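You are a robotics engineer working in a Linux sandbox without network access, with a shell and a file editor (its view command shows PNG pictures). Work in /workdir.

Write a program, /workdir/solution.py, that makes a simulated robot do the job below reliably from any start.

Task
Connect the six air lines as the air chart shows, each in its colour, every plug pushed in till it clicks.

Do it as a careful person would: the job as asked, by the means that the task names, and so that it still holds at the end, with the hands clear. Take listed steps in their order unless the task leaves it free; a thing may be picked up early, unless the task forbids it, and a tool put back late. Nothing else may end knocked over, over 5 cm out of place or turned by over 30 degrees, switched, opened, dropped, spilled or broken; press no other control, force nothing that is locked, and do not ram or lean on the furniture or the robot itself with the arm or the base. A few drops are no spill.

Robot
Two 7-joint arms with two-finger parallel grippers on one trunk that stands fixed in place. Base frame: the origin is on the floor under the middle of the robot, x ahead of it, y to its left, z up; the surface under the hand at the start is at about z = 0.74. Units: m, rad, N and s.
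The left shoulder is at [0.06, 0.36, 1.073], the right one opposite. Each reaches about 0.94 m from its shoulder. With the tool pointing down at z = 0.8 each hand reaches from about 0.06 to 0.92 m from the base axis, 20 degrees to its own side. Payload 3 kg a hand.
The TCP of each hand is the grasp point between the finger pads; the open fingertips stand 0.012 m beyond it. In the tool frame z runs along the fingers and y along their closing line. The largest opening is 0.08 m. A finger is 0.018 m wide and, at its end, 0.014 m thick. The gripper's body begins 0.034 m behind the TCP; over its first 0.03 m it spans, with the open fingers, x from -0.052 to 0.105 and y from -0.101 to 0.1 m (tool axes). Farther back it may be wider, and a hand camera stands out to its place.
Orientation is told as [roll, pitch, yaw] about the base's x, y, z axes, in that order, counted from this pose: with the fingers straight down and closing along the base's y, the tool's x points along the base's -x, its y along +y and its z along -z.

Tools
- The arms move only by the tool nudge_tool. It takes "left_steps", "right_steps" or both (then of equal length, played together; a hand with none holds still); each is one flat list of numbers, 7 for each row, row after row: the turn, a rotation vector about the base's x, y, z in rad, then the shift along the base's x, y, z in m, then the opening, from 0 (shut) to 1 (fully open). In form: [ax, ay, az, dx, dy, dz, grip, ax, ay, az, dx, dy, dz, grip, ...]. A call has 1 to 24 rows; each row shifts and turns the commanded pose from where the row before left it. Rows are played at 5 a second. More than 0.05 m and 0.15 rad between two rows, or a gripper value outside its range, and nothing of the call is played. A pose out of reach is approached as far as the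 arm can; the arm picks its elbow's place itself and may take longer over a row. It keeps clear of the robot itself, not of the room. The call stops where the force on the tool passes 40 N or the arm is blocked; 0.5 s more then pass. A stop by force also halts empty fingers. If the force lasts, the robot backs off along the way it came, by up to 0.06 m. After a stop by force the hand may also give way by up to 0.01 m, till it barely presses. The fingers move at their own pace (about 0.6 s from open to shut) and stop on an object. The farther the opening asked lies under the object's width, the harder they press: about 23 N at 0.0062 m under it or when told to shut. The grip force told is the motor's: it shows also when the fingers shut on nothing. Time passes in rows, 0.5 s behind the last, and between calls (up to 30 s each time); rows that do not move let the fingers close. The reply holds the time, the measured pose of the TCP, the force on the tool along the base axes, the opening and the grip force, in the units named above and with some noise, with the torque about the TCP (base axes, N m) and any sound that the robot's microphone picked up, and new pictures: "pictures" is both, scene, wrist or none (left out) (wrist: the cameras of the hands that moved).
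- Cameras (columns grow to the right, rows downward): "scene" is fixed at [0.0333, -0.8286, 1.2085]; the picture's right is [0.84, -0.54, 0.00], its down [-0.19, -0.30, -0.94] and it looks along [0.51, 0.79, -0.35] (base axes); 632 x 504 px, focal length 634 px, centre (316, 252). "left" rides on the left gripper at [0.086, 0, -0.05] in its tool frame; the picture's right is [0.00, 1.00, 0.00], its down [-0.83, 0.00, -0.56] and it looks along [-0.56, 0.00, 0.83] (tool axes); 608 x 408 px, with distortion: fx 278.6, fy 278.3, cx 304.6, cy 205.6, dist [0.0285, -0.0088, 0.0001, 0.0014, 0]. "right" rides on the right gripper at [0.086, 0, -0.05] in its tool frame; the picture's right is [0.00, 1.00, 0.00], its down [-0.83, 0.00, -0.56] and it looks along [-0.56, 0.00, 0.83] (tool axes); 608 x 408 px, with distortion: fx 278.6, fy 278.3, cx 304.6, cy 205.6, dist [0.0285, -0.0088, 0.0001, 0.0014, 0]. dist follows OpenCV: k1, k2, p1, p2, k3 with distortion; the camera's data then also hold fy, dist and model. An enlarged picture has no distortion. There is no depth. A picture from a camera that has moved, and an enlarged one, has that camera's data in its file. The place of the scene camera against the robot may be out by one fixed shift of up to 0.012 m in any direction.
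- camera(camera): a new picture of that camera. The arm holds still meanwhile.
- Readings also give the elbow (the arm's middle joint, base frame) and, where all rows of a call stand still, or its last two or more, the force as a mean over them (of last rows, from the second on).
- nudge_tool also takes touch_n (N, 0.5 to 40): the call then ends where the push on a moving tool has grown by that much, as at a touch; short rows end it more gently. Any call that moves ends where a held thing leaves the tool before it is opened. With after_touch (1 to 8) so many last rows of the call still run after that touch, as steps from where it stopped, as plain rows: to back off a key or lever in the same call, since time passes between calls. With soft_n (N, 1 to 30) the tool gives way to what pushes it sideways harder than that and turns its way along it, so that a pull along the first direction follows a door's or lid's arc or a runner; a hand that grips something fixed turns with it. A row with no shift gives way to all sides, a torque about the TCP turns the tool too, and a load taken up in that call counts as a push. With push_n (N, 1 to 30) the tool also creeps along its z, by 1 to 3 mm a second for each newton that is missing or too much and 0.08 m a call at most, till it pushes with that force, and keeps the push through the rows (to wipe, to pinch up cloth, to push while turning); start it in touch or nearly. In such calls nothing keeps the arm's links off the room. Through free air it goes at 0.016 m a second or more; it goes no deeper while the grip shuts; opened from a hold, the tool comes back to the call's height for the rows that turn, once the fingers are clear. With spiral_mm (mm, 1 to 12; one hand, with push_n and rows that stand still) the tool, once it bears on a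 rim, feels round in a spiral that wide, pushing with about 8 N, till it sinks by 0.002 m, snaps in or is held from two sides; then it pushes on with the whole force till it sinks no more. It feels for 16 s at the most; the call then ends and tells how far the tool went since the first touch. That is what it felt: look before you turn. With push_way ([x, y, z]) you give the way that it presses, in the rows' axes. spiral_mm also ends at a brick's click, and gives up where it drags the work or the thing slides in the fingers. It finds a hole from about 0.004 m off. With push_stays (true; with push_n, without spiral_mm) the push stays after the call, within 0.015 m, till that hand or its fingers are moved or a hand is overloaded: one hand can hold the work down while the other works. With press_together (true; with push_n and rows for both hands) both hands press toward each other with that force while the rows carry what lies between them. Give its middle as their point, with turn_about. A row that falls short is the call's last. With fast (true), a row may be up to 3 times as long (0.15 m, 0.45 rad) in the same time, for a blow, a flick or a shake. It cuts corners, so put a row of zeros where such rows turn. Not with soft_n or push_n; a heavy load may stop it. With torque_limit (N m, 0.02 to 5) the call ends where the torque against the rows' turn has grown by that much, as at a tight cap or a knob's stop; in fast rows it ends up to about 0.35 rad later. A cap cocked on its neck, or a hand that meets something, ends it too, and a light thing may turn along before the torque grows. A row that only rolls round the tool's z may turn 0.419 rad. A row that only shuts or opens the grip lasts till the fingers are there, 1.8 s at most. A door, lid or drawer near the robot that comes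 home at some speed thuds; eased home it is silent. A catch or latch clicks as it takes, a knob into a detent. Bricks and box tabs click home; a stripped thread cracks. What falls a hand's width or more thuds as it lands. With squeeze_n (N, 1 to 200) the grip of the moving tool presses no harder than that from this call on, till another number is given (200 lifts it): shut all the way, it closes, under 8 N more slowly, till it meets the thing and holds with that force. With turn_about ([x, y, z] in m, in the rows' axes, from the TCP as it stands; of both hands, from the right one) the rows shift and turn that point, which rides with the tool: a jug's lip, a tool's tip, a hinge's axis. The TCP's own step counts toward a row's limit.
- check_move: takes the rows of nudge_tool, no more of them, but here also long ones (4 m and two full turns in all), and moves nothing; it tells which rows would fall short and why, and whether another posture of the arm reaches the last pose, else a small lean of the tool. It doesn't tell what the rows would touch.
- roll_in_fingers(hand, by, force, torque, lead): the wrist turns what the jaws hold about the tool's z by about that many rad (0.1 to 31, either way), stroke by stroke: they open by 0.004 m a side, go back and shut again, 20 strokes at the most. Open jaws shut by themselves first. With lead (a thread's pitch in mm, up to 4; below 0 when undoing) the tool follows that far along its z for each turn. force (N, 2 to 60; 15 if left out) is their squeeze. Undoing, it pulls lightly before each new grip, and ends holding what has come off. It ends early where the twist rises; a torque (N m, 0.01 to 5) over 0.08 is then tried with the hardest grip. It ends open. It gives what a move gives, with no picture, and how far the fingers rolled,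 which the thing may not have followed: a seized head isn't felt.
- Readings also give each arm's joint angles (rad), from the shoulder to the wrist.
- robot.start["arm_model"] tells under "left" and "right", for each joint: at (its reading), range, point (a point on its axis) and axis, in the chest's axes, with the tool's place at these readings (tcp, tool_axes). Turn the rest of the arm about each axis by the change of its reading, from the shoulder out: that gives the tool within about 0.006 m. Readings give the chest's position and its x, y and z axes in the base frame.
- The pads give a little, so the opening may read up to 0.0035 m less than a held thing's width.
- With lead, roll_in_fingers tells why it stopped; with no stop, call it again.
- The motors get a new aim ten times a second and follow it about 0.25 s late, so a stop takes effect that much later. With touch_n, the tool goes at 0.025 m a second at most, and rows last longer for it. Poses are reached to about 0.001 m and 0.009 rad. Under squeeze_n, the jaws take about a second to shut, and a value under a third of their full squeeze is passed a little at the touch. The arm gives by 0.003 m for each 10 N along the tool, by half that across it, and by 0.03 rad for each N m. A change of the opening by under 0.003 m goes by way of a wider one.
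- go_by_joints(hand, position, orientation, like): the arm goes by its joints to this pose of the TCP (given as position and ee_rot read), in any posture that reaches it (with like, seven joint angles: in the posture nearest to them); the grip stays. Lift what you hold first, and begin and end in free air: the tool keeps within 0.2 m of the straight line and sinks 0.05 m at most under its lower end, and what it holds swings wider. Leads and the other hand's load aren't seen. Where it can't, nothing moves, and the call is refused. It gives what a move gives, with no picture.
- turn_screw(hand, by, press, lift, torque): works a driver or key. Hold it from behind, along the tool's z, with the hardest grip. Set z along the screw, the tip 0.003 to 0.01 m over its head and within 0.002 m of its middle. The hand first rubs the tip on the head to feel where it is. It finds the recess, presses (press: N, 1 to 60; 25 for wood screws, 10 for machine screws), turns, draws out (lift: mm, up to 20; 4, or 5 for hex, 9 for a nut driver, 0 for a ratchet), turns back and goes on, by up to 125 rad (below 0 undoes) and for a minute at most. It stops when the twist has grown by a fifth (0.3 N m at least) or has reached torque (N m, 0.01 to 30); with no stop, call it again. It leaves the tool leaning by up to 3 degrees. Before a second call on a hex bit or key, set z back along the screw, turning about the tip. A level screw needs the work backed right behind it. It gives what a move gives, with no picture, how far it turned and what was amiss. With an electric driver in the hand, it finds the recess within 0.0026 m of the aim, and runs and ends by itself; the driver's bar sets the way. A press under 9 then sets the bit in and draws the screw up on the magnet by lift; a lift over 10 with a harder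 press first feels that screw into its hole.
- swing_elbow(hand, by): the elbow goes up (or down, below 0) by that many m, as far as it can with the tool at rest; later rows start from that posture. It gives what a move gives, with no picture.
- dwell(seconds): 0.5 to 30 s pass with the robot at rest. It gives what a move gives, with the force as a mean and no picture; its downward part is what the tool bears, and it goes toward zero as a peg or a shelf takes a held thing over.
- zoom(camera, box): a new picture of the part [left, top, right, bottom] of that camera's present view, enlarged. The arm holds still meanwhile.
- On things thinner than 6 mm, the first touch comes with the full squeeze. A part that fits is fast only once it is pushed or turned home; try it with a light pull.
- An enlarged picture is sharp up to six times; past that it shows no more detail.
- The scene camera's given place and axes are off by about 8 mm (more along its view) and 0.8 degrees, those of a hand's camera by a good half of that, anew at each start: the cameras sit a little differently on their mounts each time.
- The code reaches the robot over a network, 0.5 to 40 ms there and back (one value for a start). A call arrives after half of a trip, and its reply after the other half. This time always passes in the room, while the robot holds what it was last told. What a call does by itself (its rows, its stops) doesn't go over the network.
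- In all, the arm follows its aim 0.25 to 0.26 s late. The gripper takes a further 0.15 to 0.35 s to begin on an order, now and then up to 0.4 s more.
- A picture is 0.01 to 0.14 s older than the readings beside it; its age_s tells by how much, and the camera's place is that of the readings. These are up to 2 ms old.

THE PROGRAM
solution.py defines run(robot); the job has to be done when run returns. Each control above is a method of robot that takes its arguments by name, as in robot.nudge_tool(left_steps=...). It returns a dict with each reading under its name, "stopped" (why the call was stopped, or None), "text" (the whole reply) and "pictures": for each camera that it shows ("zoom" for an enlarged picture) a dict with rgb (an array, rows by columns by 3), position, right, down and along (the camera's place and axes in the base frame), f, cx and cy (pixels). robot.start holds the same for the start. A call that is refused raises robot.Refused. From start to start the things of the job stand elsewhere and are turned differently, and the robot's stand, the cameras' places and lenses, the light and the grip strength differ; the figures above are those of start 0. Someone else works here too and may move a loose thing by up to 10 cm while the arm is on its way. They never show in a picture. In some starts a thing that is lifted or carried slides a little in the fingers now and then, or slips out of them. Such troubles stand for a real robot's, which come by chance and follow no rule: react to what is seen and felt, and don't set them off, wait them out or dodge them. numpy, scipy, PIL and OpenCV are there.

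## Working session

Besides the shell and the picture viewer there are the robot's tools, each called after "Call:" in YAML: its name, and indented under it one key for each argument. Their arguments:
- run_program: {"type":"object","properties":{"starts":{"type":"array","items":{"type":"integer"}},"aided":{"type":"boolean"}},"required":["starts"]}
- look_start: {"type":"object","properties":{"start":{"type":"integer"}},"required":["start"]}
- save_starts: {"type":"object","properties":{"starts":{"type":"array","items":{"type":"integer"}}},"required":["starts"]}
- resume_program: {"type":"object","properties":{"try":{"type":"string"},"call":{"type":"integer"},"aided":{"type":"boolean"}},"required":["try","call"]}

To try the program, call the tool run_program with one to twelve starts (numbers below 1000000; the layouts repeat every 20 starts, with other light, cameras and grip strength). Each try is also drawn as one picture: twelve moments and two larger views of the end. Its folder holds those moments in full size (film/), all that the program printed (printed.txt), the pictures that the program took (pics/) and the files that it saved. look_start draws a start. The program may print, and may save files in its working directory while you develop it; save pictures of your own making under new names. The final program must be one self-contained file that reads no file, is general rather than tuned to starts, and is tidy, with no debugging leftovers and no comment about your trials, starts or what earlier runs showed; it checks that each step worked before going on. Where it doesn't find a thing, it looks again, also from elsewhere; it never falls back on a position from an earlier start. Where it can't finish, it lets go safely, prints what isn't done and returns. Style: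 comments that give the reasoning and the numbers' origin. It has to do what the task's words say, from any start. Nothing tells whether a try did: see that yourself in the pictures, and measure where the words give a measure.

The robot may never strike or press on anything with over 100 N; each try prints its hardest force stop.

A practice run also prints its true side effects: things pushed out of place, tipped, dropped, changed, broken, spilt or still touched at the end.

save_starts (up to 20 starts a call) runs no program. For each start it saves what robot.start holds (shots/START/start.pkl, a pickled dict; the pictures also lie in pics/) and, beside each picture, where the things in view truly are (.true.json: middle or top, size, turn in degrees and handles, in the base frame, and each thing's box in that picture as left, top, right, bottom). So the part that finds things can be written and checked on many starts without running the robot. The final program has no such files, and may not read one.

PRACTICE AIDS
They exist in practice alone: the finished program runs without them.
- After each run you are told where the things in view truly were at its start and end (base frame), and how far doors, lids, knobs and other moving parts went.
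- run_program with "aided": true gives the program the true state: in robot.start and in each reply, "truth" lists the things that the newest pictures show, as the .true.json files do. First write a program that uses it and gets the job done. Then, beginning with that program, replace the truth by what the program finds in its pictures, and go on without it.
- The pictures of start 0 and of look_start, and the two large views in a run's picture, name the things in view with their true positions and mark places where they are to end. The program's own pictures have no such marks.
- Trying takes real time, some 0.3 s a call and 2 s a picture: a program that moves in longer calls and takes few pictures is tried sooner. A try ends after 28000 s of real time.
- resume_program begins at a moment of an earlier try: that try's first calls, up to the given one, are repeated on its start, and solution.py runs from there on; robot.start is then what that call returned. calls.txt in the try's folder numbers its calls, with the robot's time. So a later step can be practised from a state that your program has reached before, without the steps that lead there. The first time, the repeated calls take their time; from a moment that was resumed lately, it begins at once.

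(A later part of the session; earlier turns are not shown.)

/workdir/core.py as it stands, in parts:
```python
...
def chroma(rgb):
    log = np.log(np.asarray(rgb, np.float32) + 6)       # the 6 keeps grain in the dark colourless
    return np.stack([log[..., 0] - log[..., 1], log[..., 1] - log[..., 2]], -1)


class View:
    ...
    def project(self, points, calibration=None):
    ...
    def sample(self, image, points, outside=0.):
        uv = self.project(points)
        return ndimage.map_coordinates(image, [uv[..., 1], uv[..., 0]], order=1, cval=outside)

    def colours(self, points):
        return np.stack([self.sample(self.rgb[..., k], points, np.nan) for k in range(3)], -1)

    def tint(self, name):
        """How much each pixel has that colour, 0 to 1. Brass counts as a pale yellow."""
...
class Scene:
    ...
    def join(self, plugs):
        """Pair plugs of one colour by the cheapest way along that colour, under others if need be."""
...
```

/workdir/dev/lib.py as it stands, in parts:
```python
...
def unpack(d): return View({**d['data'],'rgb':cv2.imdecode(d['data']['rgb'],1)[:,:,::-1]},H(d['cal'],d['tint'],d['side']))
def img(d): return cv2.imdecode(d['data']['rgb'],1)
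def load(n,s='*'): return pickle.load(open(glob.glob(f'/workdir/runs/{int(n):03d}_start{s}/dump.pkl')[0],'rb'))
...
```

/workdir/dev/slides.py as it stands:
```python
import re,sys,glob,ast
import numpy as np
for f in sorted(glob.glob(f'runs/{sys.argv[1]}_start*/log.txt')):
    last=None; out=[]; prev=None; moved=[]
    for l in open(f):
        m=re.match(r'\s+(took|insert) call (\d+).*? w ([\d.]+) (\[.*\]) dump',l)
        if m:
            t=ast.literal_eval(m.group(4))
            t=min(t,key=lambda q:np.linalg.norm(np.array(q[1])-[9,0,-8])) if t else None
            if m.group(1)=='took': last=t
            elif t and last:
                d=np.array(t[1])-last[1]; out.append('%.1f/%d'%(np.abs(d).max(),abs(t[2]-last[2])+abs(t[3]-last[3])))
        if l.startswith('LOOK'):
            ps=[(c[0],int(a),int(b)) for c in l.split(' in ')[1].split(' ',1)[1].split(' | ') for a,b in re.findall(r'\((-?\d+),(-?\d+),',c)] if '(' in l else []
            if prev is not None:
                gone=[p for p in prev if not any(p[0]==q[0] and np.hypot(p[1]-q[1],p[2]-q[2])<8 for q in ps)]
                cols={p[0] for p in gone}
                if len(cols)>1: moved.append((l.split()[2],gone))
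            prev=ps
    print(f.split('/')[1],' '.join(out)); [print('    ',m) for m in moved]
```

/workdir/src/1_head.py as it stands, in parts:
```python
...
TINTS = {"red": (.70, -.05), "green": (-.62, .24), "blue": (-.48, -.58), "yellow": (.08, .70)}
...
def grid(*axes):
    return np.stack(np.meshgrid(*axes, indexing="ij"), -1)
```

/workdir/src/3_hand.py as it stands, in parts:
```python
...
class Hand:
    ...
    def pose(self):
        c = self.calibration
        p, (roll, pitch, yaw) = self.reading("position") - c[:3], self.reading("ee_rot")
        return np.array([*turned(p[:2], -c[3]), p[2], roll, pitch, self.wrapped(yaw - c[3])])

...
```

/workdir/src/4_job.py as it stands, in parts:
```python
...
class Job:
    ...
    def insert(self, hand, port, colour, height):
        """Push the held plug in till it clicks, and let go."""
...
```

Call:
run_program:
  starts: [26,30,31,32,33,34,35,36,37,38,39,41]

```text
start 26: the program ran to its end; ended at 37 s after 14 calls; force stops 0; side effects: none; picture: runs/017_start26/film.png
truly, at the start (base frame, m): blue air line middle [0.279, 0.044, 0.746]; blue air plug middle [0.371, 0.062, 0.747], turned -105.0 degrees; blue air plug middle [0.365, 0.011, 0.747], turned -84.0 degrees; red air line middle [0.381, 0.288, 0.744]; red air plug middle [0.48, 0.302, 0.747], turned -109.0 degrees; red air plug middle [0.452, 0.217, 0.747], turned -109.0 degrees; green air line middle [0.329, 0.095, 0.744]; green air plug middle [0.421, 0.134, 0.747], turned -94.0 degrees; green air plug middle [0.415, 0.044, 0.747], turned -94.0 degrees; red air line middle [0.319, -0.342, 0.744]; red air plug middle [0.373, -0.258, 0.747], turned -59.0 degrees; red air plug middle [0.419, -0.335, 0.747],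 turned -59.0 degrees; green air line middle [0.301, -0.49, 0.744]; green air plug middle [0.357, -0.407, 0.747], turned -61.0 degrees; green air plug middle [0.4, -0.486, 0.747], turned -61.0 degrees; yellow air line middle [0.406, -0.069, 0.744]
truly, at the end (base frame, m): blue air line middle [0.279, 0.044, 0.746]; blue air plug middle [0.371, 0.062, 0.747], turned -105.0 degrees; blue air plug middle [0.365, 0.011, 0.747], turned -84.0 degrees; red air line middle [0.381, 0.288, 0.744]; red air plug middle [0.48, 0.302, 0.747], turned -109.0 degrees; red air plug middle [0.452, 0.217, 0.747], turned -109.0 degrees; green air line middle [0.329, 0.095, 0.744]; green air plug middle [0.421, 0.134, 0.747], turned -94.0 degrees; green air plug middle [0.415, 0.044, 0.747], turned -94.0 degrees; red air line middle [0.319, -0.342, 0.744]; red air plug middle [0.373, -0.258, 0.747], turned -59.0 degrees; red air plug middle [0.419, -0.335, 0.747], turned -59.0 degrees; green air line middle [0.301, -0.49, 0.744]; green air plug middle [0.357, -0.407, 0.747], turned -61.0 degrees; green air plug middle [0.4, -0.486, 0.747], turned -61.0 degrees; yellow air line middle [0.406, -0.069, 0.744]
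Trying again: the left hand fell short.
Trying again: the left hand fell short.
Trying again: the left hand fell short.
Trying again: the left hand fell short.
Trying again: the left hand fell short.
Stopped: the arms cannot move as they should.
Not done: the blue line from P to REGULATOR OUT.
Not done: the red line from 1 to VICE A CLAMP.
Not done: the green line from 2 to VICE A OPEN.
Not done: the red line from 4 to VICE B CLAMP.
Not done: the green line from 3 to VICE B OPEN.
Not done: the yellow line from 5 to BLOWER IN.

start 30: the program ran to its end; ended at 911 s after 408 calls; force stops 0; side effects: none; picture: runs/017_start30/film.png
truly, at the start (base frame, m): blue air line middle [0.326, 0.041, 0.745]; blue air plug middle [0.42, 0.073, 0.747], turned -98.0 degrees; blue air plug middle [0.41, -0.007, 0.747], turned -92.0 degrees; red air line middle [0.451, 0.424, 0.744]; red air plug middle [0.55, 0.411, 0.747], turned -124.0 degrees; red air plug middle [0.5, 0.336, 0.747], turned -124.0 degrees; green air line middle [0.422, 0.106, 0.744]; green air plug middle [0.517, 0.142, 0.747], turned -96.0 degrees; green air plug middle [0.504, 0.052, 0.747], turned -96.0 degrees; red air line middle [0.406, -0.186, 0.744]; red air plug middle [0.482, -0.121, 0.747], turned -76.0 degrees; red air plug middle [0.504, -0.208, 0.747], turned -76.0 degrees; green air line middle [0.353, -0.415, 0.744]; green air plug middle [0.448, -0.382, 0.747], turned -98.0 degrees; green air plug middle [0.435, -0.472, 0.747], turned -98.0 degrees; yellow air line middle [0.356, -0.108, 0.746]
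truly, at the end (base frame, m): blue air line middle [0.453, 0.26, 0.768]; blue air plug middle [0.542, 0.3, 0.776], turned -90.0 degrees; blue air plug middle [0.542, 0.219, 0.775], turned -90.0 degrees; red air line middle [0.454, 0.133, 0.766]; red air plug middle [0.542, 0.185, 0.776], turned -90.0 degrees; red air plug middle [0.542, 0.079, 0.776], turned -90.0 degrees; green air line middle [0.454, 0.093, 0.77]; green air plug middle [0.542, 0.151, 0.776], turned -90.0 degrees; green air plug middle [0.542, 0.035, 0.776], turned -90.0 degrees; red air line middle [0.458, -0.211, 0.767]; red air plug middle [0.542, -0.135, 0.776], turned -89.0 degrees; red air plug middle [0.542, -0.285, 0.776], turned -90.0 degrees; green air line middle [0.452, -0.215, 0.77]; green air plug middle [0.542, -0.179, 0.776], turned -90.0 degrees; green air plug middle [0.542, -0.251, 0.776], turned -90.0 degrees; yellow air line middle [0.453, -0.359, 0.769]
All six lines are connected.

start 31: the program ran to its end; ended at 1090 s after 493 calls; force stops 0; side effects: none; picture: runs/017_start31/film.png
truly, at the start (base frame, m): blue air line middle [0.353, 0.103, 0.744]; blue air plug middle [0.453, 0.097, 0.747], turned -121.0 degrees; blue air plug middle [0.407, 0.019, 0.747], turned -120.0 degrees; red air line middle [0.401, 0.245, 0.744]; red air plug middle [0.48, 0.305, 0.747], turned -79.0 degrees; red air plug middle [0.498, 0.217, 0.747], turned -80.0 degrees; green air line middle [0.426, 0.218, 0.746]; green air plug middle [0.51, 0.27, 0.747], turned -86.0 degrees; green air plug middle [0.521, 0.181, 0.747], turned -86.0 degrees; red air line middle [0.408, -0.199, 0.744]; red air plug middle [0.501, -0.161, 0.747], turned -94.0 degrees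; red air plug middle [0.494, -0.25, 0.747], turned -94.0 degrees; green air line middle [0.338, -0.401, 0.744]; green air plug middle [0.414, -0.335, 0.747], turned -76.0 degrees; green air plug middle [0.436, -0.422, 0.747], turned -76.0 degrees; yellow air line middle [0.421, -0.035, 0.75]
truly, at the end (base frame, m): blue air line middle [0.453, 0.31, 0.77]; blue air plug middle [0.542, 0.35, 0.776], turned -90.0 degrees; blue air plug middle [0.542, 0.269, 0.776], turned -90.0 degrees; red air line middle [0.454, 0.183, 0.768]; red air plug middle [0.542, 0.235, 0.776], turned -90.0 degrees; red air plug middle [0.542, 0.129, 0.776], turned -90.0 degrees; green air line middle [0.454, 0.144, 0.771]; green air plug middle [0.542, 0.201, 0.776], turned -90.0 degrees; green air plug middle [0.542, 0.085, 0.776], turned -90.0 degrees; red air line middle [0.458, -0.161, 0.767]; red air plug middle [0.542, -0.086, 0.776], turned -89.0 degrees; red air plug middle [0.542, -0.235, 0.776], turned -90.0 degrees; green air line middle [0.452, -0.165, 0.771]; green air plug middle [0.542, -0.129, 0.776], turned -90.0 degrees; green air plug middle [0.542, -0.201, 0.776], turned -90.0 degrees; yellow air line middle [0.453, -0.316, 0.775]
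Trying again: the plug did not latch in port 5.
Trying again: the plug did not latch in port 5.
Trying again: the plug did not latch in port 5.
Trying again: the plug did not latch in port 5.
Trying again: the plug did not latch in port 5.
Trying again: the plug did not latch in port 5.
All six lines are connected.

start 32: the program ran to its end; ended at 632 s after 287 calls; force stops 0; side effects: none; picture: runs/017_start32/film.png
truly, at the start (base frame, m): blue air line middle [0.348, 0.092, 0.743]; blue air plug middle [0.447, 0.095, 0.747], turned -115.0 degrees; blue air plug middle [0.41, 0.013, 0.747], turned -115.0 degrees; red air line middle [0.471, 0.341, 0.744]; red air plug middle [0.546, 0.408, 0.747], turned -75.0 degrees; red air plug middle [0.569, 0.321, 0.747], turned -75.0 degrees; green air line middle [0.444, 0.178, 0.744]; green air plug middle [0.518, 0.245, 0.747], turned -75.0 degrees; green air plug middle [0.542, 0.159, 0.747], turned -75.0 degrees; red air line middle [0.368, -0.258, 0.744]; red air plug middle [0.47, -0.272, 0.747], turned -123.0 degrees; red air plug middle [0.414, -0.345, 0.748], turned -124.0 degrees; green air line middle [0.47, -0.386, 0.744]; green air plug middle [0.569, -0.367, 0.747], turned -106.0 degrees; green air plug middle [0.542, -0.453, 0.747], turned -105.0 degrees; yellow air line middle [0.399, -0.139, 0.744]
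truly, at the end (base frame, m): blue air line middle [0.503, 0.21, 0.768]; blue air plug middle [0.592, 0.25, 0.776], turned -90.0 degrees; blue air plug middle [0.592, 0.169, 0.776], turned -90.0 degrees; red air line middle [0.504, 0.083, 0.766]; red air plug middle [0.592, 0.135, 0.776], turned -90.0 degrees; red air plug middle [0.592, 0.029, 0.776], turned -90.0 degrees; green air line middle [0.505, 0.043, 0.768]; green air plug middle [0.592, 0.101, 0.776], turned -90.0 degrees; green air plug middle [0.592, -0.015, 0.775], turned -89.0 degrees; red air line middle [0.508, -0.26, 0.768]; red air plug middle [0.592, -0.185, 0.776], turned -89.0 degrees; red air plug middle [0.592, -0.335, 0.776], turned -90.0 degrees; green air line middle [0.502, -0.265, 0.771]; green air plug middle [0.592, -0.229, 0.776], turned -90.0 degrees; green air plug middle [0.592, -0.301, 0.776], turned -90.0 degrees; yellow air line middle [0.502, -0.409, 0.77]
All six lines are connected.

start 33: the program ran to its end; ended at 603 s after 283 calls; force stops 0; side effects: none; picture: runs/017_start33/film.png
truly, at the start (base frame, m): blue air line middle [0.517, -0.003, 0.744]; blue air plug middle [0.597, 0.056, 0.747], turned -80.0 degrees; blue air plug middle [0.612, -0.033, 0.747], turned -80.0 degrees; red air line middle [0.52, 0.233, 0.744]; red air plug middle [0.6, 0.29, 0.747], turned -82.0 degrees; red air plug middle [0.617, 0.202, 0.747], turned -82.0 degrees; green air line middle [0.438, 0.119, 0.744]; green air plug middle [0.526, 0.153, 0.747], turned -97.0 degrees; green air plug middle [0.529, 0.085, 0.747], turned -85.0 degrees; red air line middle [0.469, -0.375, 0.744]; red air plug middle [0.556, -0.327, 0.747], turned -88.0 degrees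; red air plug middle [0.56, -0.417, 0.747], turned -87.0 degrees; green air line middle [0.45, -0.516, 0.744]; green air plug middle [0.537, -0.464, 0.747], turned -86.0 degrees; green air plug middle [0.543, -0.554, 0.747], turned -86.0 degrees; yellow air line middle [0.434, -0.251, 0.744]
truly, at the end (base frame, m): blue air line middle [0.553, 0.16, 0.769]; blue air plug middle [0.642, 0.2, 0.776], turned -90.0 degrees; blue air plug middle [0.642, 0.119, 0.776], turned -90.0 degrees; red air line middle [0.554, 0.033, 0.766]; red air plug middle [0.642, 0.085, 0.776], turned -90.0 degrees; red air plug middle [0.642, -0.021, 0.776], turned -90.0 degrees; green air line middle [0.554, -0.007, 0.769]; green air plug middle [0.642, 0.051, 0.776], turned -90.0 degrees; green air plug middle [0.642, -0.065, 0.776], turned -90.0 degrees; red air line middle [0.558, -0.31, 0.768]; red air plug middle [0.642, -0.235, 0.776], turned -89.0 degrees; red air plug middle [0.642, -0.385, 0.776], turned -91.0 degrees; green air line middle [0.552, -0.315, 0.771]; green air plug middle [0.642, -0.279, 0.776], turned -90.0 degrees; green air plug middle [0.642, -0.351, 0.776], turned -90.0 degrees; yellow air line middle [0.553, -0.459, 0.769]
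All six lines are connected.

start 34: the program ran to its end; ended at 610 s after 279 calls; force stops 0; side effects: none; picture: runs/017_start34/film.png
truly, at the start (base frame, m): blue air line middle [0.485, -0.025, 0.744]; blue air plug middle [0.544, 0.055, 0.747], turned -63.0 degrees; blue air plug middle [0.585, -0.025, 0.747], turned -63.0 degrees; red air line middle [0.534, 0.419, 0.744]; red air plug middle [0.627, 0.456, 0.747], turned -95.0 degrees; red air plug middle [0.62, 0.366, 0.747], turned -94.0 degrees; green air line middle [0.446, 0.217, 0.744]; green air plug middle [0.52, 0.284, 0.747], turned -75.0 degrees; green air plug middle [0.543, 0.197, 0.747], turned -75.0 degrees; red air line middle [0.345, -0.291, 0.743]; red air plug middle [0.416, -0.222, 0.747], turned -73.0 degrees; red air plug middle [0.443, -0.307, 0.747], turned -72.0 degrees; green air line middle [0.351, -0.414, 0.743]; green air plug middle [0.441, -0.37, 0.747], turned -91.0 degrees; green air plug middle [0.44, -0.46, 0.747], turned -91.0 degrees; yellow air line middle [0.458, -0.13, 0.744]
truly, at the end (base frame, m): blue air line middle [0.503, 0.26, 0.768]; blue air plug middle [0.592, 0.3, 0.776], turned -90.0 degrees; blue air plug middle [0.592, 0.219, 0.776], turned -90.0 degrees; red air line middle [0.504, 0.132, 0.767]; red air plug middle [0.592, 0.185, 0.776], turned -90.0 degrees; red air plug middle [0.592, 0.079, 0.776], turned -90.0 degrees; green air line middle [0.504, 0.093, 0.768]; green air plug middle [0.592, 0.151, 0.776], turned -89.0 degrees; green air plug middle [0.592, 0.035, 0.775], turned -89.0 degrees; red air line middle [0.508, -0.21, 0.767]; red air plug middle [0.592, -0.135, 0.776], turned -89.0 degrees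; red air plug middle [0.592, -0.285, 0.776], turned -91.0 degrees; green air line middle [0.502, -0.215, 0.771]; green air plug middle [0.592, -0.179, 0.776], turned -90.0 degrees; green air plug middle [0.592, -0.251, 0.776], turned -90.0 degrees; yellow air line middle [0.502, -0.359, 0.77]
All six lines are connected.

start 35: the program ran to its end; ended at 644 s after 297 calls; force stops 0; side effects: none; picture: runs/017_start35/film.png
truly, at the start (base frame, m): blue air line middle [0.432, 0.035, 0.744]; blue air plug middle [0.521, 0.082, 0.747], turned -89.0 degrees; blue air plug middle [0.521, -0.009, 0.747], turned -88.0 degrees; red air line middle [0.445, 0.355, 0.744]; red air plug middle [0.507, 0.434, 0.747], turned -64.0 degrees; red air plug middle [0.546, 0.353, 0.747], turned -64.0 degrees; green air line middle [0.4, 0.217, 0.744]; green air plug middle [0.5, 0.222, 0.747], turned -115.0 degrees; green air plug middle [0.463, 0.14, 0.747], turned -114.0 degrees; red air line middle [0.421, -0.269, 0.744]; red air plug middle [0.503, -0.212, 0.747], turned -81.0 degrees; red air plug middle [0.517, -0.301, 0.747], turned -81.0 degrees; green air line middle [0.399, -0.407, 0.744]; green air plug middle [0.498, -0.392, 0.747], turned -108.0 degrees; green air plug middle [0.47, -0.477, 0.747], turned -108.0 degrees; yellow air line middle [0.392, -0.074, 0.745]
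truly, at the end (base frame, m): blue air line middle [0.503, 0.26, 0.77]; blue air plug middle [0.592, 0.3, 0.776], turned -90.0 degrees; blue air plug middle [0.592, 0.219, 0.776], turned -91.0 degrees; red air line middle [0.504, 0.133, 0.768]; red air plug middle [0.592, 0.185, 0.776], turned -90.0 degrees; red air plug middle [0.592, 0.079, 0.776], turned -90.0 degrees; green air line middle [0.504, 0.094, 0.77]; green air plug middle [0.592, 0.151, 0.776], turned -90.0 degrees; green air plug middle [0.592, 0.035, 0.776], turned -90.0 degrees; red air line middle [0.508, -0.211, 0.767]; red air plug middle [0.592, -0.135, 0.776], turned -89.0 degrees; red air plug middle [0.592, -0.285, 0.776], turned -90.0 degrees; green air line middle [0.502, -0.215, 0.771]; green air plug middle [0.592, -0.179, 0.776], turned -90.0 degrees; green air plug middle [0.592, -0.251, 0.776], turned -90.0 degrees; yellow air line middle [0.503, -0.359, 0.77]
All six lines are connected.

start 36: the program ran to its end; ended at 756 s after 340 calls; force stops 0; side effects: none; picture: runs/017_start36/film.png
truly, at the start (base frame, m): blue air line middle [0.251, 0.19, 0.744]; blue air plug middle [0.349, 0.206, 0.748], turned -108.0 degrees; blue air plug middle [0.322, 0.119, 0.747], turned -109.0 degrees; red air line middle [0.32, 0.312, 0.744]; red air plug middle [0.389, 0.385, 0.747], turned -70.0 degrees; red air plug middle [0.42, 0.3, 0.747], turned -70.0 degrees; green air line middle [0.368, 0.2, 0.744]; green air plug middle [0.467, 0.218, 0.747], turned -107.0 degrees; green air plug middle [0.44, 0.131, 0.747], turned -107.0 degrees; red air line middle [0.284, -0.157, 0.744]; red air plug middle [0.363, -0.095, 0.747], turned -78.0 degrees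; red air plug middle [0.381, -0.183, 0.747], turned -78.0 degrees; green air line middle [0.357, -0.339, 0.744]; green air plug middle [0.457, -0.333, 0.747], turned -114.0 degrees; green air plug middle [0.42, -0.416, 0.747], turned -114.0 degrees; yellow air line middle [0.352, -0.053, 0.748]
truly, at the end (base frame, m): blue air line middle [0.403, 0.31, 0.769]; blue air plug middle [0.492, 0.35, 0.776], turned -90.0 degrees; blue air plug middle [0.492, 0.269, 0.776], turned -90.0 degrees; red air line middle [0.404, 0.183, 0.764]; red air plug middle [0.492, 0.235, 0.776], turned -90.0 degrees; red air plug middle [0.492, 0.129, 0.775], turned -90.0 degrees; green air line middle [0.404, 0.143, 0.769]; green air plug middle [0.492, 0.201, 0.776], turned -90.0 degrees; green air plug middle [0.492, 0.085, 0.776], turned -90.0 degrees; red air line middle [0.408, -0.16, 0.768]; red air plug middle [0.492, -0.085, 0.776], turned -89.0 degrees; red air plug middle [0.492, -0.234, 0.776], turned -91.0 degrees; green air line middle [0.402, -0.164, 0.771]; green air plug middle [0.492, -0.129, 0.776], turned -90.0 degrees; green air plug middle [0.492, -0.201, 0.776], turned -90.0 degrees; yellow air line middle [0.403, -0.314, 0.773]
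All six lines are connected.

start 37: the program ran to its end; ended at 693 s after 316 calls; force stops 0; side effects: none; picture: runs/017_start37/film.png
truly, at the start (base frame, m): blue air line middle [0.348, 0.114, 0.743]; blue air plug middle [0.447, 0.125, 0.747], turned -110.0 degrees; blue air plug middle [0.416, 0.041, 0.747], turned -110.0 degrees; red air line middle [0.467, 0.321, 0.744]; red air plug middle [0.533, 0.396, 0.747], turned -68.0 degrees; red air plug middle [0.567, 0.312, 0.747], turned -68.0 degrees; green air line middle [0.376, 0.261, 0.745]; green air plug middle [0.443, 0.336, 0.747], turned -69.0 degrees; green air plug middle [0.475, 0.253, 0.747], turned -68.0 degrees; red air line middle [0.359, -0.191, 0.744]; red air plug middle [0.459, -0.182, 0.747], turned -112.0 degrees; red air plug middle [0.426, -0.266, 0.747], turned -111.0 degrees; green air line middle [0.45, -0.331, 0.744]; green air plug middle [0.544, -0.296, 0.747], turned -96.0 degrees; green air plug middle [0.534, -0.385, 0.747], turned -96.0 degrees; yellow air line middle [0.326, -0.083, 0.74]
truly, at the end (base frame, m): blue air line middle [0.503, 0.31, 0.769]; blue air plug middle [0.592, 0.35, 0.776], turned -90.0 degrees; blue air plug middle [0.592, 0.269, 0.776], turned -90.0 degrees; red air line middle [0.504, 0.182, 0.768]; red air plug middle [0.592, 0.235, 0.776], turned -90.0 degrees; red air plug middle [0.592, 0.129, 0.776], turned -90.0 degrees; green air line middle [0.504, 0.143, 0.77]; green air plug middle [0.592, 0.201, 0.776], turned -90.0 degrees; green air plug middle [0.592, 0.085, 0.776], turned -90.0 degrees; red air line middle [0.508, -0.16, 0.767]; red air plug middle [0.592, -0.085, 0.776], turned -89.0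 degrees; red air plug middle [0.592, -0.235, 0.776], turned -91.0 degrees; green air line middle [0.502, -0.165, 0.771]; green air plug middle [0.592, -0.129, 0.776], turned -90.0 degrees; green air plug middle [0.592, -0.201, 0.776], turned -90.0 degrees; yellow air line middle [0.503, -0.309, 0.769]
All six lines are connected.

start 38: the program ran to its end; ended at 667 s after 307 calls; force stops 0; side effects: none; picture: runs/017_start38/film.png
truly, at the start (base frame, m): blue air line middle [0.3, 0.0, 0.743]; blue air plug middle [0.396, 0.01, 0.747], turned -111.0 degrees; blue air plug middle [0.374, -0.062, 0.747], turned -103.0 degrees; red air line middle [0.414, 0.352, 0.744]; red air plug middle [0.513, 0.341, 0.747], turned -123.0 degrees; red air plug middle [0.464, 0.266, 0.747], turned -123.0 degrees; green air line middle [0.373, 0.102, 0.744]; green air plug middle [0.448, 0.164, 0.747], turned -80.0 degrees; green air plug middle [0.473, 0.077, 0.747], turned -79.0 degrees; red air line middle [0.377, -0.21, 0.744]; red air plug middle [0.471, -0.179, 0.747], turned -98.0 degrees; red air plug middle [0.459, -0.268, 0.747], turned -98.0 degrees; green air line middle [0.359, -0.351, 0.744]; green air plug middle [0.45, -0.31, 0.747], turned -93.0 degrees; green air plug middle [0.446, -0.4, 0.747], turned -93.0 degrees; yellow air line middle [0.407, -0.061, 0.749]
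truly, at the end (base frame, m): blue air line middle [0.453, 0.21, 0.768]; blue air plug middle [0.542, 0.25, 0.776], turned -90.0 degrees; blue air plug middle [0.542, 0.169, 0.776], turned -90.0 degrees; red air line middle [0.454, 0.083, 0.768]; red air plug middle [0.542, 0.135, 0.776], turned -89.0 degrees; red air plug middle [0.542, 0.029, 0.776], turned -90.0 degrees; green air line middle [0.454, 0.043, 0.769]; green air plug middle [0.542, 0.101, 0.776], turned -90.0 degrees; green air plug middle [0.542, -0.015, 0.775], turned -89.0 degrees; red air line middle [0.458, -0.26, 0.767]; red air plug middle [0.542, -0.185, 0.776], turned -89.0 degrees; red air plug middle [0.542, -0.335, 0.776], turned -91.0 degrees; green air line middle [0.452, -0.265, 0.77]; green air plug middle [0.542, -0.229, 0.776], turned -90.0 degrees; green air plug middle [0.542, -0.301, 0.775], turned -89.0 degrees; yellow air line middle [0.452, -0.41, 0.774]
All six lines are connected.

start 39: the program ran to its end; ended at 639 s after 292 calls; force stops 0; side effects: none; picture: runs/017_start39/film.png
truly, at the start (base frame, m): blue air line middle [0.504, 0.185, 0.744]; blue air plug middle [0.607, 0.199, 0.747], turned -108.0 degrees; blue air plug middle [0.565, 0.104, 0.747], turned -115.0 degrees; red air line middle [0.664, 0.492, 0.744]; red air plug middle [0.758, 0.528, 0.747], turned -96.0 degrees; red air plug middle [0.749, 0.438, 0.747], turned -96.0 degrees; green air line middle [0.521, 0.201, 0.753]; green air plug middle [0.571, 0.283, 0.747], turned -57.0 degrees; green air plug middle [0.608, 0.234, 0.748], turned -42.0 degrees; red air line middle [0.542, -0.137, 0.744]; red air plug middle [0.622, -0.077, 0.747], turned -80.0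 degrees; red air plug middle [0.638, -0.166, 0.747], turned -80.0 degrees; green air line middle [0.461, -0.342, 0.744]; green air plug middle [0.554, -0.304, 0.747], turned -95.0 degrees; green air plug middle [0.547, -0.393, 0.747], turned -95.0 degrees; yellow air line middle [0.495, 0.066, 0.744]
truly, at the end (base frame, m): blue air line middle [0.603, 0.31, 0.77]; blue air plug middle [0.692, 0.35, 0.776], turned -90.0 degrees; blue air plug middle [0.692, 0.269, 0.776], turned -91.0 degrees; red air line middle [0.604, 0.183, 0.765]; red air plug middle [0.692, 0.235, 0.776], turned -90.0 degrees; red air plug middle [0.692, 0.129, 0.776], turned -90.0 degrees; green air line middle [0.604, 0.144, 0.767]; green air plug middle [0.692, 0.201, 0.776], turned -90.0 degrees; green air plug middle [0.692, 0.085, 0.775], turned -90.0 degrees; red air line middle [0.608, -0.16, 0.767]; red air plug middle [0.692, -0.085, 0.776], turned -89.0 degrees; red air plug middle [0.692, -0.235, 0.776], turned -91.0 degrees; green air line middle [0.602, -0.165, 0.77]; green air plug middle [0.692, -0.129, 0.776], turned -90.0 degrees; green air plug middle [0.692, -0.201, 0.776], turned -90.0 degrees; yellow air line middle [0.603, -0.309, 0.769]
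All six lines are connected.

start 41: the program ran to its end; ended at 696 s after 316 calls; force stops 0; side effects: none; picture: runs/017_start41/film.png
truly, at the start (base frame, m): blue air line middle [0.42, 0.014, 0.748]; blue air plug middle [0.473, 0.094, 0.747], turned -59.0 degrees; blue air plug middle [0.508, 0.042, 0.747], turned -45.0 degrees; red air line middle [0.437, 0.398, 0.744]; red air plug middle [0.503, 0.473, 0.747], turned -68.0 degrees; red air plug middle [0.537, 0.39, 0.747], turned -68.0 degrees; green air line middle [0.458, 0.166, 0.744]; green air plug middle [0.507, 0.25, 0.747], turned -55.0 degrees; green air plug middle [0.56, 0.177, 0.747], turned -55.0 degrees; red air line middle [0.434, -0.097, 0.748]; red air plug middle [0.531, -0.069, 0.747], turned -101.0 degrees; red air plug middle [0.511, -0.158, 0.747], turned -101.0 degrees; green air line middle [0.352, -0.258, 0.743]; green air plug middle [0.44, -0.211, 0.747], turned -89.0 degrees; green air plug middle [0.442, -0.301, 0.747], turned -89.0 degrees; yellow air line middle [0.362, -0.051, 0.745]
truly, at the end (base frame, m): blue air line middle [0.503, 0.309, 0.77]; blue air plug middle [0.592, 0.35, 0.776], turned -90.0 degrees; blue air plug middle [0.592, 0.269, 0.776], turned -90.0 degrees; red air line middle [0.504, 0.182, 0.767]; red air plug middle [0.592, 0.235, 0.776], turned -90.0 degrees; red air plug middle [0.592, 0.129, 0.776], turned -90.0 degrees; green air line middle [0.504, 0.146, 0.77]; green air plug middle [0.592, 0.201, 0.776], turned -90.0 degrees; green air plug middle [0.592, 0.085, 0.776], turned -90.0 degrees; red air line middle [0.508, -0.161, 0.77]; red air plug middle [0.592, -0.086, 0.776], turned -89.0 degrees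; red air plug middle [0.592, -0.235, 0.776], turned -91.0 degrees; green air line middle [0.502, -0.165, 0.774]; green air plug middle [0.592, -0.129, 0.776], turned -90.0 degrees; green air plug middle [0.592, -0.201, 0.776], turned -90.0 degrees; yellow air line middle [0.503, -0.309, 0.77]
All six lines are connected.
```

```bash
cd /workdir; sed -n 1,8p runs/017_start26/log.txt | cut -c1-1100; echo; grep -n "MISHAP" runs/017_start31/log.txt | head -2; awk '/in 10 /{f=1} f' runs/017_start31/log.txt | head -42 | cut -c1-250; python - <<'P'
import pickle
s=pickle.load(open('/workdir/shots/6/start.pkl','rb'))
for j in s['arm_model']['left']['joints'] if isinstance(s['arm_model']['left'],dict) and 'joints' in s['arm_model']['left'] else [s['arm_model']['left']]: print(j)
print({k:v for k,v in s.items() if 'joint' in k or 'position' in k or 'elbow' in k})
P
```

```text
row [ 0.515 -0.11   0.025]
cal left True [ 0.5019 -0.0994  0.7415 -0.0006  0.003  -0.0031 -0.0031  0.0013 -0.0011  0.0051]
cal right True [ 0.5036 -0.1004  0.7405 -0.0002 -0.0004  0.0014  0.0021 -0.0051 -0.0071  0.0037]
MISHAP call 8 the left hand fell short 
       time_s: 31.8 | left_position: [0.4522, 0.1281, 0.8782] | left_ee_rot: [0.08, -0.347, -0.447] | left_contact_force: [0.1, 0.7, 0.8] | left_ft_torque: [-0.02, 0.01, -0.01] | left_width: 0.0236 | left_gripper_force: 0.0 | left_joint angles: [1.642, 0.67, -1.339, 2.365, -1.852, -0.578, 2.072] | left_elbow: [0.1235, 0.1478, 1.3086] | left hand out of reach, approached as far as the arm can: row 1 (row 1: joint 6, 7 at its end (1 is at the shoulder); short by 0.014 m and 0.017 rad) | right_position: [0.4621, -0.3144, 0.8912] | right_ee_rot: [0.114, -0.33, -0.442] | right_contact_force: [0.0, -0.2, 0.2] | right_ft_torque: [0.02, -0.02, -0.01] | right_width: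 0.0242 | right_gripper_force: 0.1 | right_joint angles: [-1.869, 0.251, 1.772, 2.773, -1.319, 0.243, 1.557] | right_elbow: [0.1179, -0.4447, 1.3827] | left joints allow a turn about the tool's z of: [6.283, 0.0] | right joints allow a turn a
MISHAP call 9 the left hand fell short 
       time_s: 32.6 | left_position: [0.4515, 0.1281, 0.8836] | left_ee_rot: [0.08, -0.356, -0.454] | left_contact_force: [0.0, 0.1, 0.8] | left_ft_torque: [0.02, -0.01, -0.01] | left_width: 0.0236 | left_gripper_force: 0.0 | left_joint angles: [1.658, 0.656, -1.358, 2.374, -1.857, -0.574, 2.063] | left_elbow: [0.122, 0.1465, 1.312] | left hand out of reach, approached as far as the arm can: row 1 (row 1: joint 6, 7 at its end (1 is at the shoulder); short by 0.008 m and 0.0 rad) | right_position: [0.462, -0.3152, 0.8909] | right_ee_rot: [0.115, -0.328, -0.442] | right_contact_force: [1.0, 0.2, -0.4] | right_ft_torque: [0.02, 0.03, 0.02] | right_width: 0.0242 | right_gripper_force: 0.1 | right_joint angles: [-1.869, 0.253, 1.772, 2.773, -1.318, 0.243, 1.555] | right_elbow: [0.1179, -0.4447, 1.3827] | left joints allow a turn about the tool's z of: [6.283, 0.0] | right joints allow a turn about 
MISHAP call 10 the left hand fell short 

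95:MISHAP call 291 the plug did not latch in port 5 
109:MISHAP call 322 the plug did not latch in port 5 
LOOK call 267 t 613.0 dump 66 in 10 y(-20,-471,-4)(-26,-551,0)
  located ('y', [-20.5, -471.2, 7.0], -2, 9, 0.004) dump 67 []
  took call 274 right [ -28.3 -469.9   12.8    2.    -2.   -44.5] w 0.0121 [] dump 68
  landing [] dump 69 []
  insert call 279 right [ -61.7 -268.3   48.6    5.    -2.     4.5] w 0.0121 [] dump 70
   call 284 ['stopped in row 10 (right hand): touch; '] {'touch_n': 17} F [-0.6, 0.2, -0.6] w 0.012 [ -31.6 -268.9   41.9   -2.     0.    -3.5]
   call 285 ['the right went: [0.0119, 0.0021, 0.0063]', 'stopped in row 4 (right hand): sank; '] {'push_n': 9} F [-1.4, 1.2, 0.6] w 0.012 [ -19.8 -266.3   47.9    2.    -9.    -2.5]
   call 286 [] {'soft_n': 2} F [-0.2, 0.5, -0.3] w 0.012 [ -19.8 -266.3   47.9    2.    -9.    -2.5]
   call 287 ['stopped in row 8 (right hand): touch; '] {'touch_n': 21} F [-2.1, 0.1, 0.4] w 0.0121 [ -19.6 -266.    47.4   -2.    -3.    -3.5]
   call 288 [] {'soft_n': 2} F [-3.5, 0.3, -0.2] w 0.0121 [ -19.4 -265.    48.1   -2.    -3.    -1.5]
   call 289 ['stopped in row 8 (right hand): touch; '] {'touch_n': 24} F [-1.9, 0.5, 0.4] w 0.0122 [ -19.3 -264.9   47.5   -2.    -7.    -4.5]
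   call 290 [] {'soft_n': 2} F [-1.4, -0.7, -0.4] w 0.0122 [ -19.4 -264.9   47.5   -2.    -7.    -4.5]
MISHAP call 291 the plug did not latch in port 5 
       time_s: 665.9 | left_position: [0.3502, 0.4697, 1.0701] | left_ee_rot: [0.0, 0.0, -0.001] | left_contact_force: [-0.1, 1.1, 0.8] | left_ft_torque: [0.02, 0.0, -0.02] | left_width: 0.0189 | left_gripper_force: 0.1 | left_joint angles: [-1.018, 
LOOK call 298 t 679.1 dump 71 in 10 y(-80,-266,-1)(-86,-381,-13)
  located ('y', [-80.7, -266.5, 8.0], 1, 10, 0.002) dump 72 []
  took call 305 right [ -87.6 -264.3   13.9   -4.     0.    25.5] w 0.0117 [] dump 73
  landing [] dump 74 []
  insert call 310 right [ -60.8 -268.7   52.8    0.    -1.    -0.5] w 0.012 [] dump 75
   call 315 ['stopped in row 10 (right hand): touch; '] {'touch_n': 17} F [-2.6, 0.0, -1.7] w 0.012 [ -31.  -269.    42.1   -2.     2.    -0.5]
   call 316 ['the right went: [0.0068, 0.0004, -0.0034]', 'stopped in row 4 (right hand): sank; '] {'push_n': 9} F [-1.7, 0.0, 0.3] w 0.012 [ -23.8 -268.7   38.6   -2.    19.    -2.5]
   call 317 [] {'soft_n': 2} F [-0.6, 0.6, -1.0] w 0.012 [ -23.8 -268.7   38.6   -2.    19.    -2.5]
   call 318 ['stopped in row 8 (right hand): touch; '] {'touch_n': 21} F [2.8, -0.5, 0.4] w 0.012 [ -21.4 -268.6   39.    -5.    28.    -2.5]
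   call 319 [] {'soft_n': 2} F [1.8, -0.5, 0.2] w 0.012 [ -21.5 -268.7   38.8    0.    21.    -2.5]
   call 320 ['stopped in row 9 (right hand): touch; '] {'touch_n': 24} F [-1.3, -3.1, 0.8] w 0.012 [ -21.2 -268.4   39.    -5.    28.    -9.5]
   call 321 [] {'soft_n': 2} F [-0.8, -2.1, 0.0] w 0.012 [ -21.2 -268.5   38.8    0.    21.    -3.5]
MISHAP call 322 the plug did not latch in port 5 
       time_s: 731.7 | left_position: [0.3567, 0.4723, 1.0697] | left_ee_rot: [-0.005, 0.002, -0.005] | left_contact_force: [0.1, 0.5, 0.3] | left_ft_torque: [0.02, 0.01, -0.01] | left_width: 0.0189 | left_gripper_force: 0.0 | left_joint angles: [-1.
LOOK call 329 t 744.5 dump 76 in 10 y(-84,-267,1)(-93,-385,-15)
  located ('y', [-83.2, -268.4, 7.6], 0, 8, 0.002) dump 77 []
  took call 336 right [ -92.6 -268.6   12.9    0.     1.     7.5] w 0.0121 [] dump 78
  landing [] dump 79 []
  insert call 341 right [ -60.7 -267.7   50.4    0.     0.    -0.5] w 0.012 [] dump 80
   call 346 ['stopped in row 9 (right hand): touch; '] {'touch_n': 17} F [-1.4, 0.8, -0.8] w 0.0122 [ -33.5 -270.4   41.3    0.     0.    -0.5]
   call 347 ['the right went: [0.0123, 0.004, 0.0058]', 'stopped in row 4 (right hand): sank; '] {'push_n': 9} F [-1.1, 0.7, 0.2] w 0.0122 [ -21.1 -266.7   47.3   -2.    -9.     4.5]
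   call 348 [] {'soft_n': 2} F [-1.2, 0.0, -0.1] w 0.0122 [ -21.1 -266.7   47.3   -2.    -9.     4.5]
   call 349 ['stopped in row 7 (right hand): touch; '] {'touch_n': 21} F [-1.8, -0.3, -0.1] w 0.0122 [ -21.  -266.5   47.1   -2.   -11.     4.5]
   call 350 [] {'soft_n': 2} F [-0.8, -0.3, 0.6] w 0.0122 [ -21.  -266.6   47.1   -2.    -9.     4.5]
   call 351 ['stopped in row 7 (right hand): touch; '] {'touch_n': 24} F [-1.5, 1.2, 0.3] w 0.0122 [ -20.8 -266.5   46.9    0.    -2.     4.5]
   call 352 [] {'soft_n': 2} F [-4.1, 1.3, -0.2] w 0.0122 [ -20.6 -266.6   46.7   -4.   -10.     4.5]
MISHAP call 353 the plug did not latch in port 5 
       time_s: 799.1 | left_position: [0.3542, 0.4707, 1.071] | left_ee_rot: [0.002, 0.002, -0.009] | left_contact_force: [0.9, -0.2, -0.8] | left_ft_torque: [0.01, 0.03, 0.0] | left_width: 0.0189 | left_gripper_force: 0.1 | left_joint angles: [-0.99
{'at': [0.14643, 0.11135, 0.10612, 1.96891, -0.01344, 1.06186, 0.25848], 'range': [[-2.86234, 2.86234], [-1.72788, 1.72788], [-2.86234, 2.86234], [0.10472, 3.03687], [-2.86234, 2.86234], [-0.57596, 3.12414], [-3.64774, 2.07694]], 'point': [[0.06, 0.36, 0.0], [0.06, 0.36, 0.0], [0.0948, 0.3549, 0.314], [0.1741, 0.3343, 0.3049], [0.5375, 0.2394, 0.1899], [0.5375, 0.2394, 0.1899], [0.6225, 0.2169, 0.0829]], 'axis': [[0.0, 0.0, -1.0], [0.146, 0.9893, 0.0], [-0.11, 0.0162, -0.9938], [0.2493, 0.9684, -0.0118], [-0.8442, 0.2233, 0.4873], [0.2557, 0.9668, 0.0], [-0.0001, 0.0, 1.0]], 'slides': [False, False, False, False, False, False, False], 'tcp': [0.6226, 0.2169, -0.0171], 'tool_axes': [[-1.0, 0.0001, -0.0001], [0.0001, 1.0, 0.0], [0.0001, 0.0, -1.0]]}
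{'left_position': [0.6224, 0.2166, 1.0558], 'left_joint angles': [0.147, 0.112, 0.106, 1.969, -0.014, 1.061, 0.258], 'left_elbow': [0.1747, 0.3333, 1.3798], 'right_position': [0.53, -0.2674, 1.1013], 'right_joint angles': [0.098, -0.229, 0.091, 2.244, 0.023, 1.126, 0.176], 'right_elbow': [0.066, -0.3506, 1.3983], 'chest position': [-0.0, -0.0, 1.073]}
```

```bash
cd /workdir; grep -h "located" runs/017_*/log.txt runs/016_*/log.txt | sed -E "s/.*\('(.)', \[[^]]*\], -?[0-9]+, (-?[0-9]+), .*/\2/" | sort -n | uniq -c | tr '\n' ';'; echo; grep -nE "located \('y|lay|LOOK" runs/017_start31/log.txt | grep -B1 -A2 "located" | cut -c1-200 | head -24; grep -E "located" runs/017_start31/log.txt | tail -8;  grep -E "located.*, -?([3-9]|[1-9][0-9]), 0\.[0-9]*\) dump" runs/017_*/log.txt runs/016_*/log.txt | grep -v start31 | cut -c1-150; python - <<'P'
import sys; sys.path.insert(0,'dev')
from lib import *
D=load(17,31)
ims=[]
for k in (67,72):
    e=D[k]
    for d in e[1]:
        v=unpack(d); u=v.project(e[3][:3]).astype(int); u=np.clip(u,[70,90],[538,338]); ims.append(cv2.resize(img(d)[u[1]-90:u[1]+70,u[0]-70:u[0]+70],None,fx=2.2,fy=2.2))
cv2.imwrite('v/w.png',np.hstack(ims))
P
```

```text
      1 -5;      2 -2;     14 -1;     89 0;    134 1;     36 2;      6 3;      1 5;      1 6;      5 8;      1 9;      1 10;
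26:LOOK call 79 t 204.3 dump 20 in 2 r(-51,-160,-4)(-58,-250,-3) | r(136,508,-2)(134,434,5) | g(-139,-334,14)(-117,-422,13) | g(-43,498,-1)(-44,417,1) | y(-67,43,16)(-37,-38,22)
27:  located ('y', [-66.9, 45.4, 7.9], 21, 6, 0.002) dump 21 []
29:  lay [-0.03 -0.47  0.  ]
30:LOOK call 95 t 243.3 dump 23 in 2 r(-52,-160,-3)(-58,-250,-3) | r(136,508,-2)(134,434,5) | g(-138,-335,14)(-116,-422,13) | g(-42,498,-2)(-44,417,1) | y(-20,-472,-6)(-26,-552,0)
--
83:LOOK call 267 t 613.0 dump 66 in 10 y(-20,-471,-4)(-26,-551,0)
84:  located ('y', [-20.5, -471.2, 7.0], -2, 9, 0.004) dump 67 []
97:LOOK call 298 t 679.1 dump 71 in 10 y(-80,-266,-1)(-86,-381,-13)
98:  located ('y', [-80.7, -266.5, 8.0], 1, 10, 0.002) dump 72 []
111:LOOK call 329 t 744.5 dump 76 in 10 y(-84,-267,1)(-93,-385,-15)
112:  located ('y', [-83.2, -268.4, 7.6], 0, 8, 0.002) dump 77 []
125:LOOK call 360 t 811.8 dump 81 in 10 y(-81,-269,1)(-87,-382,-12)
126:  located ('y', [-80.8, -269.7, 8.5], 1, 8, 0.003) dump 82 []
139:LOOK call 391 t 878.0 dump 86 in 10 y(-83,-268,-1)(-91,-387,-16)
140:  located ('y', [-83.2, -269.0, 8.7], 0, 8, 0.003) dump 87 []
153:LOOK call 422 t 942.0 dump 91 in 10 y(-80,-267,0)(-86,-383,-13)
154:  located ('y', [-80.1, -266.7, 7.9], 1, 8, 0.002) dump 92 []
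167:LOOK call 453 t 1006.4 dump 96 in 10 y(-83,-271,0)(-90,-384,-14)
168:  located ('y', [-83.2, -271.0, 8.5], 1, 8, 0.002) dump 97 []
175:LOOK call 475 t 1051.2 dump 101 in 11 y*(-88,-415,-49)
176:  located ('y', [-88.9, -416.7, 6.6], -49, 1, 0.002) dump 102 []
180:LOOK call 493 t 1089.7 dump 105 in 12 
  located ('y', [-20.5, -471.2, 7.0], -2, 9, 0.004) dump 67 []
  located ('y', [-80.7, -266.5, 8.0], 1, 10, 0.002) dump 72 []
  located ('y', [-83.2, -268.4, 7.6], 0, 8, 0.002) dump 77 []
  located ('y', [-80.8, -269.7, 8.5], 1, 8, 0.003) dump 82 []
  located ('y', [-83.2, -269.0, 8.7], 0, 8, 0.003) dump 87 []
  located ('y', [-80.1, -266.7, 7.9], 1, 8, 0.002) dump 92 []
  located ('y', [-83.2, -271.0, 8.5], 1, 8, 0.002) dump 97 []
  located ('y', [-88.9, -416.7, 6.6], -49, 1, 0.002) dump 102 []
runs/017_start37/log.txt:  located ('y', [-208.8, -10.3, 6.6], 21, 5, 0.001) dump 42 []
runs/017_start38/log.txt:  located ('y', [-46.5, -349.5, 5.7], -4, 3, 0.005) dump 65 []
runs/017_start41/log.txt:  located ('r', [-72.0, -68.8, 5.7], -10, 3, 0.002) dump 10 []
runs/017_start41/log.txt:  located ('r', [-72.1, -348.7, 5.6], -2, 3, 0.001) dump 47 []
runs/016_start3/log.txt:  located ('g', [129.7, 510.5, 5.6], -3, 3, 0.039) dump 28 [('g', [-0.4, -0.0, -0.5], 1, 0)]
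runs/016_start4/log.txt:  located ('r', [-76.7, -172.4, 6.6], -68, -5, 0.001) dump 44 [('r', [-0.8, -0.7, 1.2], 0, -7)]
runs/016_start8/log.txt:  located ('y', [-50.9, -388.2, 6.4], -26, 3, 0.004) dump 76 []
runs/016_start9/log.txt:  located ('y', [-52.9, -34.0, 5.0], -8, 3, 0.004) dump 42 []
```

View /workdir/v/w.png

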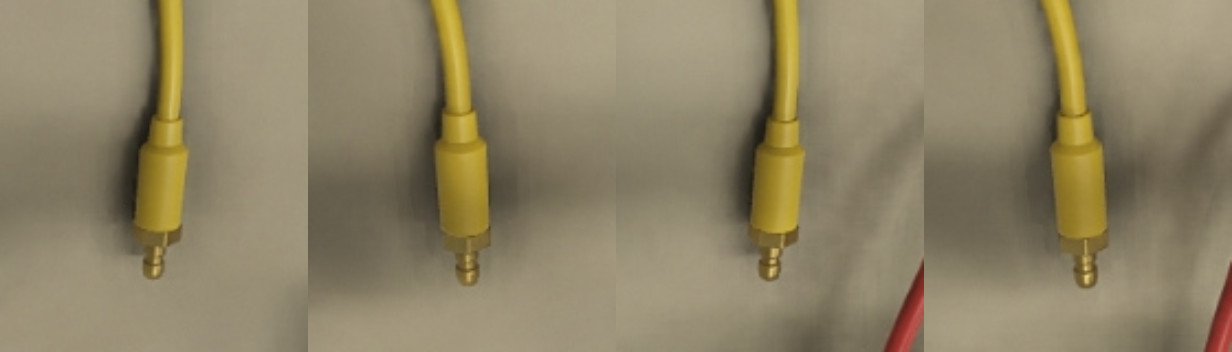

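```bash
cd /workdir; cat > dev/t_inhand.py <<'P'
import sys; sys.path.insert(0,'/workdir/dev')
from lib import *
import re
def edge(v,pose,colour):
    R=Rotation.from_euler('xyz',pose[3:]).as_matrix()
    s=np.arange(-.004,.04,.00025)
    pts=pose[:3]+grid(s,[-.001,0,.001],[0.])[:,:,0]@R.T
    c=chroma(np.nan_to_num(v.colours(pts),nan=100).mean(1))-v.hand.bench_tint
    want=np.array(TINTS[colour]); a=ndimage.gaussian_filter1d(c@want/(want@want),2)
    return s[np.argmin(np.gradient(a))], v.sample(v.tint(colour),pts).mean(1).sum()*.00025
for run in sys.argv[1:]:
  for f in sorted(glob.glob(f'/workdir/runs/{run}_start*/dump.pkl')):
    D=pickle.load(open(f,'rb')); out=[]; col=None
    for e in D:
        if e[0]=='plug': col=e[2]
        if e[0]=='inhand':
            m=np.array(edge(unpack(e[1][0]),e[2],col))*1000
            if e[4]=='took': m0=m
            else: out.append('%s%.0f:%+.1f/%+.1f'%(col[0],m0[0],*(m-m0)))
    print(f.split('/')[3][4:],' '.join(out))
P
python dev/t_inhand.py 017; python - <<'P'
import subprocess
print(subprocess.run("python dev/slides.py 017 | grep -v '^017' | cut -c1-170",shell=True,capture_output=True,text=True,cwd='/workdir').stdout)
P
```

```text
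start26 
start30 b13:+1.5/+1.1 b15:+0.5/+0.4 r14:+0.2/+0.2 r15:+1.0/+1.2 g14:+1.3/+1.2 g14:+1.3/+0.9 r16:+0.2/+0.1 r10:-0.8/-0.8 g9:+0.0/-0.1 g14:+0.0/-0.2 y12:+0.2/+0.9 y16:-0.5/+0.2
start31 b14:+0.0/+0.1 b11:+0.0/-0.2 r11:+0.8/+0.4 r13:-0.5/-0.9 g16:+0.5/+0.5 g17:+0.8/+0.2 r13:-0.2/-0.6 r11:+0.0/-0.2 g16:+0.2/-0.1 g14:-0.5/-0.9 y30:-11.8/+1.0 y26:+0.0/-1.0 y19:+13.0/-0.2 y29:-0.2/-1.5 y19:-0.2/-1.9 y32:-0.2/-1.6 y27:+0.0/-1.6 y16:+10.0/+0.1
start32 b14:-0.2/-0.4 b13:+0.5/+0.1 r13:-0.5/-1.0 r12:+0.0/+0.1 g10:-0.5/-1.2 g15:-0.2/-0.4 r10:+1.0/+1.2 r16:-0.5/-1.2 g12:+0.0/+5.9 g11:+0.8/+0.6 y24:+0.8/+0.1 y25:-16.5/-4.7
start33 b11:+0.0/-0.6 b14:-1.0/-1.3 r18:+0.2/-0.3 r10:-1.0/-1.2 g12:-1.0/-1.3 g15:-0.8/-1.1 r13:+0.5/+0.5 r13:+0.0/-0.2 g14:-0.5/-0.7 g13:-0.5/-0.8 y12:+0.2/+2.3 y12:+0.5/-1.9
start34 b15:-1.0/-1.6 b12:-0.5/-0.6 r15:-1.2/-1.7 r13:+0.2/-0.3 g18:-2.8/-3.6 g16:-0.5/-0.7 r12:-0.2/-0.5 r14:-0.2/-0.4 g17:-1.8/-1.7 g14:+1.5/+1.2 y11:+0.5/+2.4 y14:+9.3/-3.7
start35 b14:-0.2/-0.8 b15:+1.8/+1.2 r15:-0.2/-0.3 r11:+1.3/+0.9 g11:+0.0/-0.6 g13:+0.2/-0.2 r9:-1.2/-1.4 r16:+0.5/+0.3 g13:-1.0/-0.8 g14:-0.2/-0.6 y13:-0.3/+0.9 y12:-1.0/+0.1
start36 b17:-1.0/-1.0 b12:-0.2/-0.4 r14:+0.2/+0.2 r14:-0.5/-0.6 g11:+0.0/+0.0 g13:-0.8/-0.9 r13:+0.0/-0.2 r11:-1.0/-0.8 g10:+0.2/+0.1 g13:+0.8/+0.3 y12:-0.2/+0.7 y14:+0.2/-0.4
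     ('31', [('g', -132, 282), ('g', -94, 234), ('b', -94, 199)])
     ('54', [('r', -72, -69), ('r', -92, -158), ('y', -154, -79), ('y', -182, -128)])
     ('76', [('b', -130, 94), ('b', -94, 43), ('y', -160, -106), ('y', -191, -115)])
Traceback (most recent call last):
  File "/workdir/dev/t_inhand.py", line 17, in <module>
    m=np.array(edge(unpack(e[1][0]),e[2],col))*1000
               ~~~~^^^^^^^^^^^^^^^^^^^^^^^^^^
  File "/workdir/dev/t_inhand.py", line 9, in edge
    want=np.array(TINTS[colour]); a=ndimage.gaussian_filter1d(c@want/(want@want),2)
                  ~~~~~^^^^^^^^
KeyError: None
```

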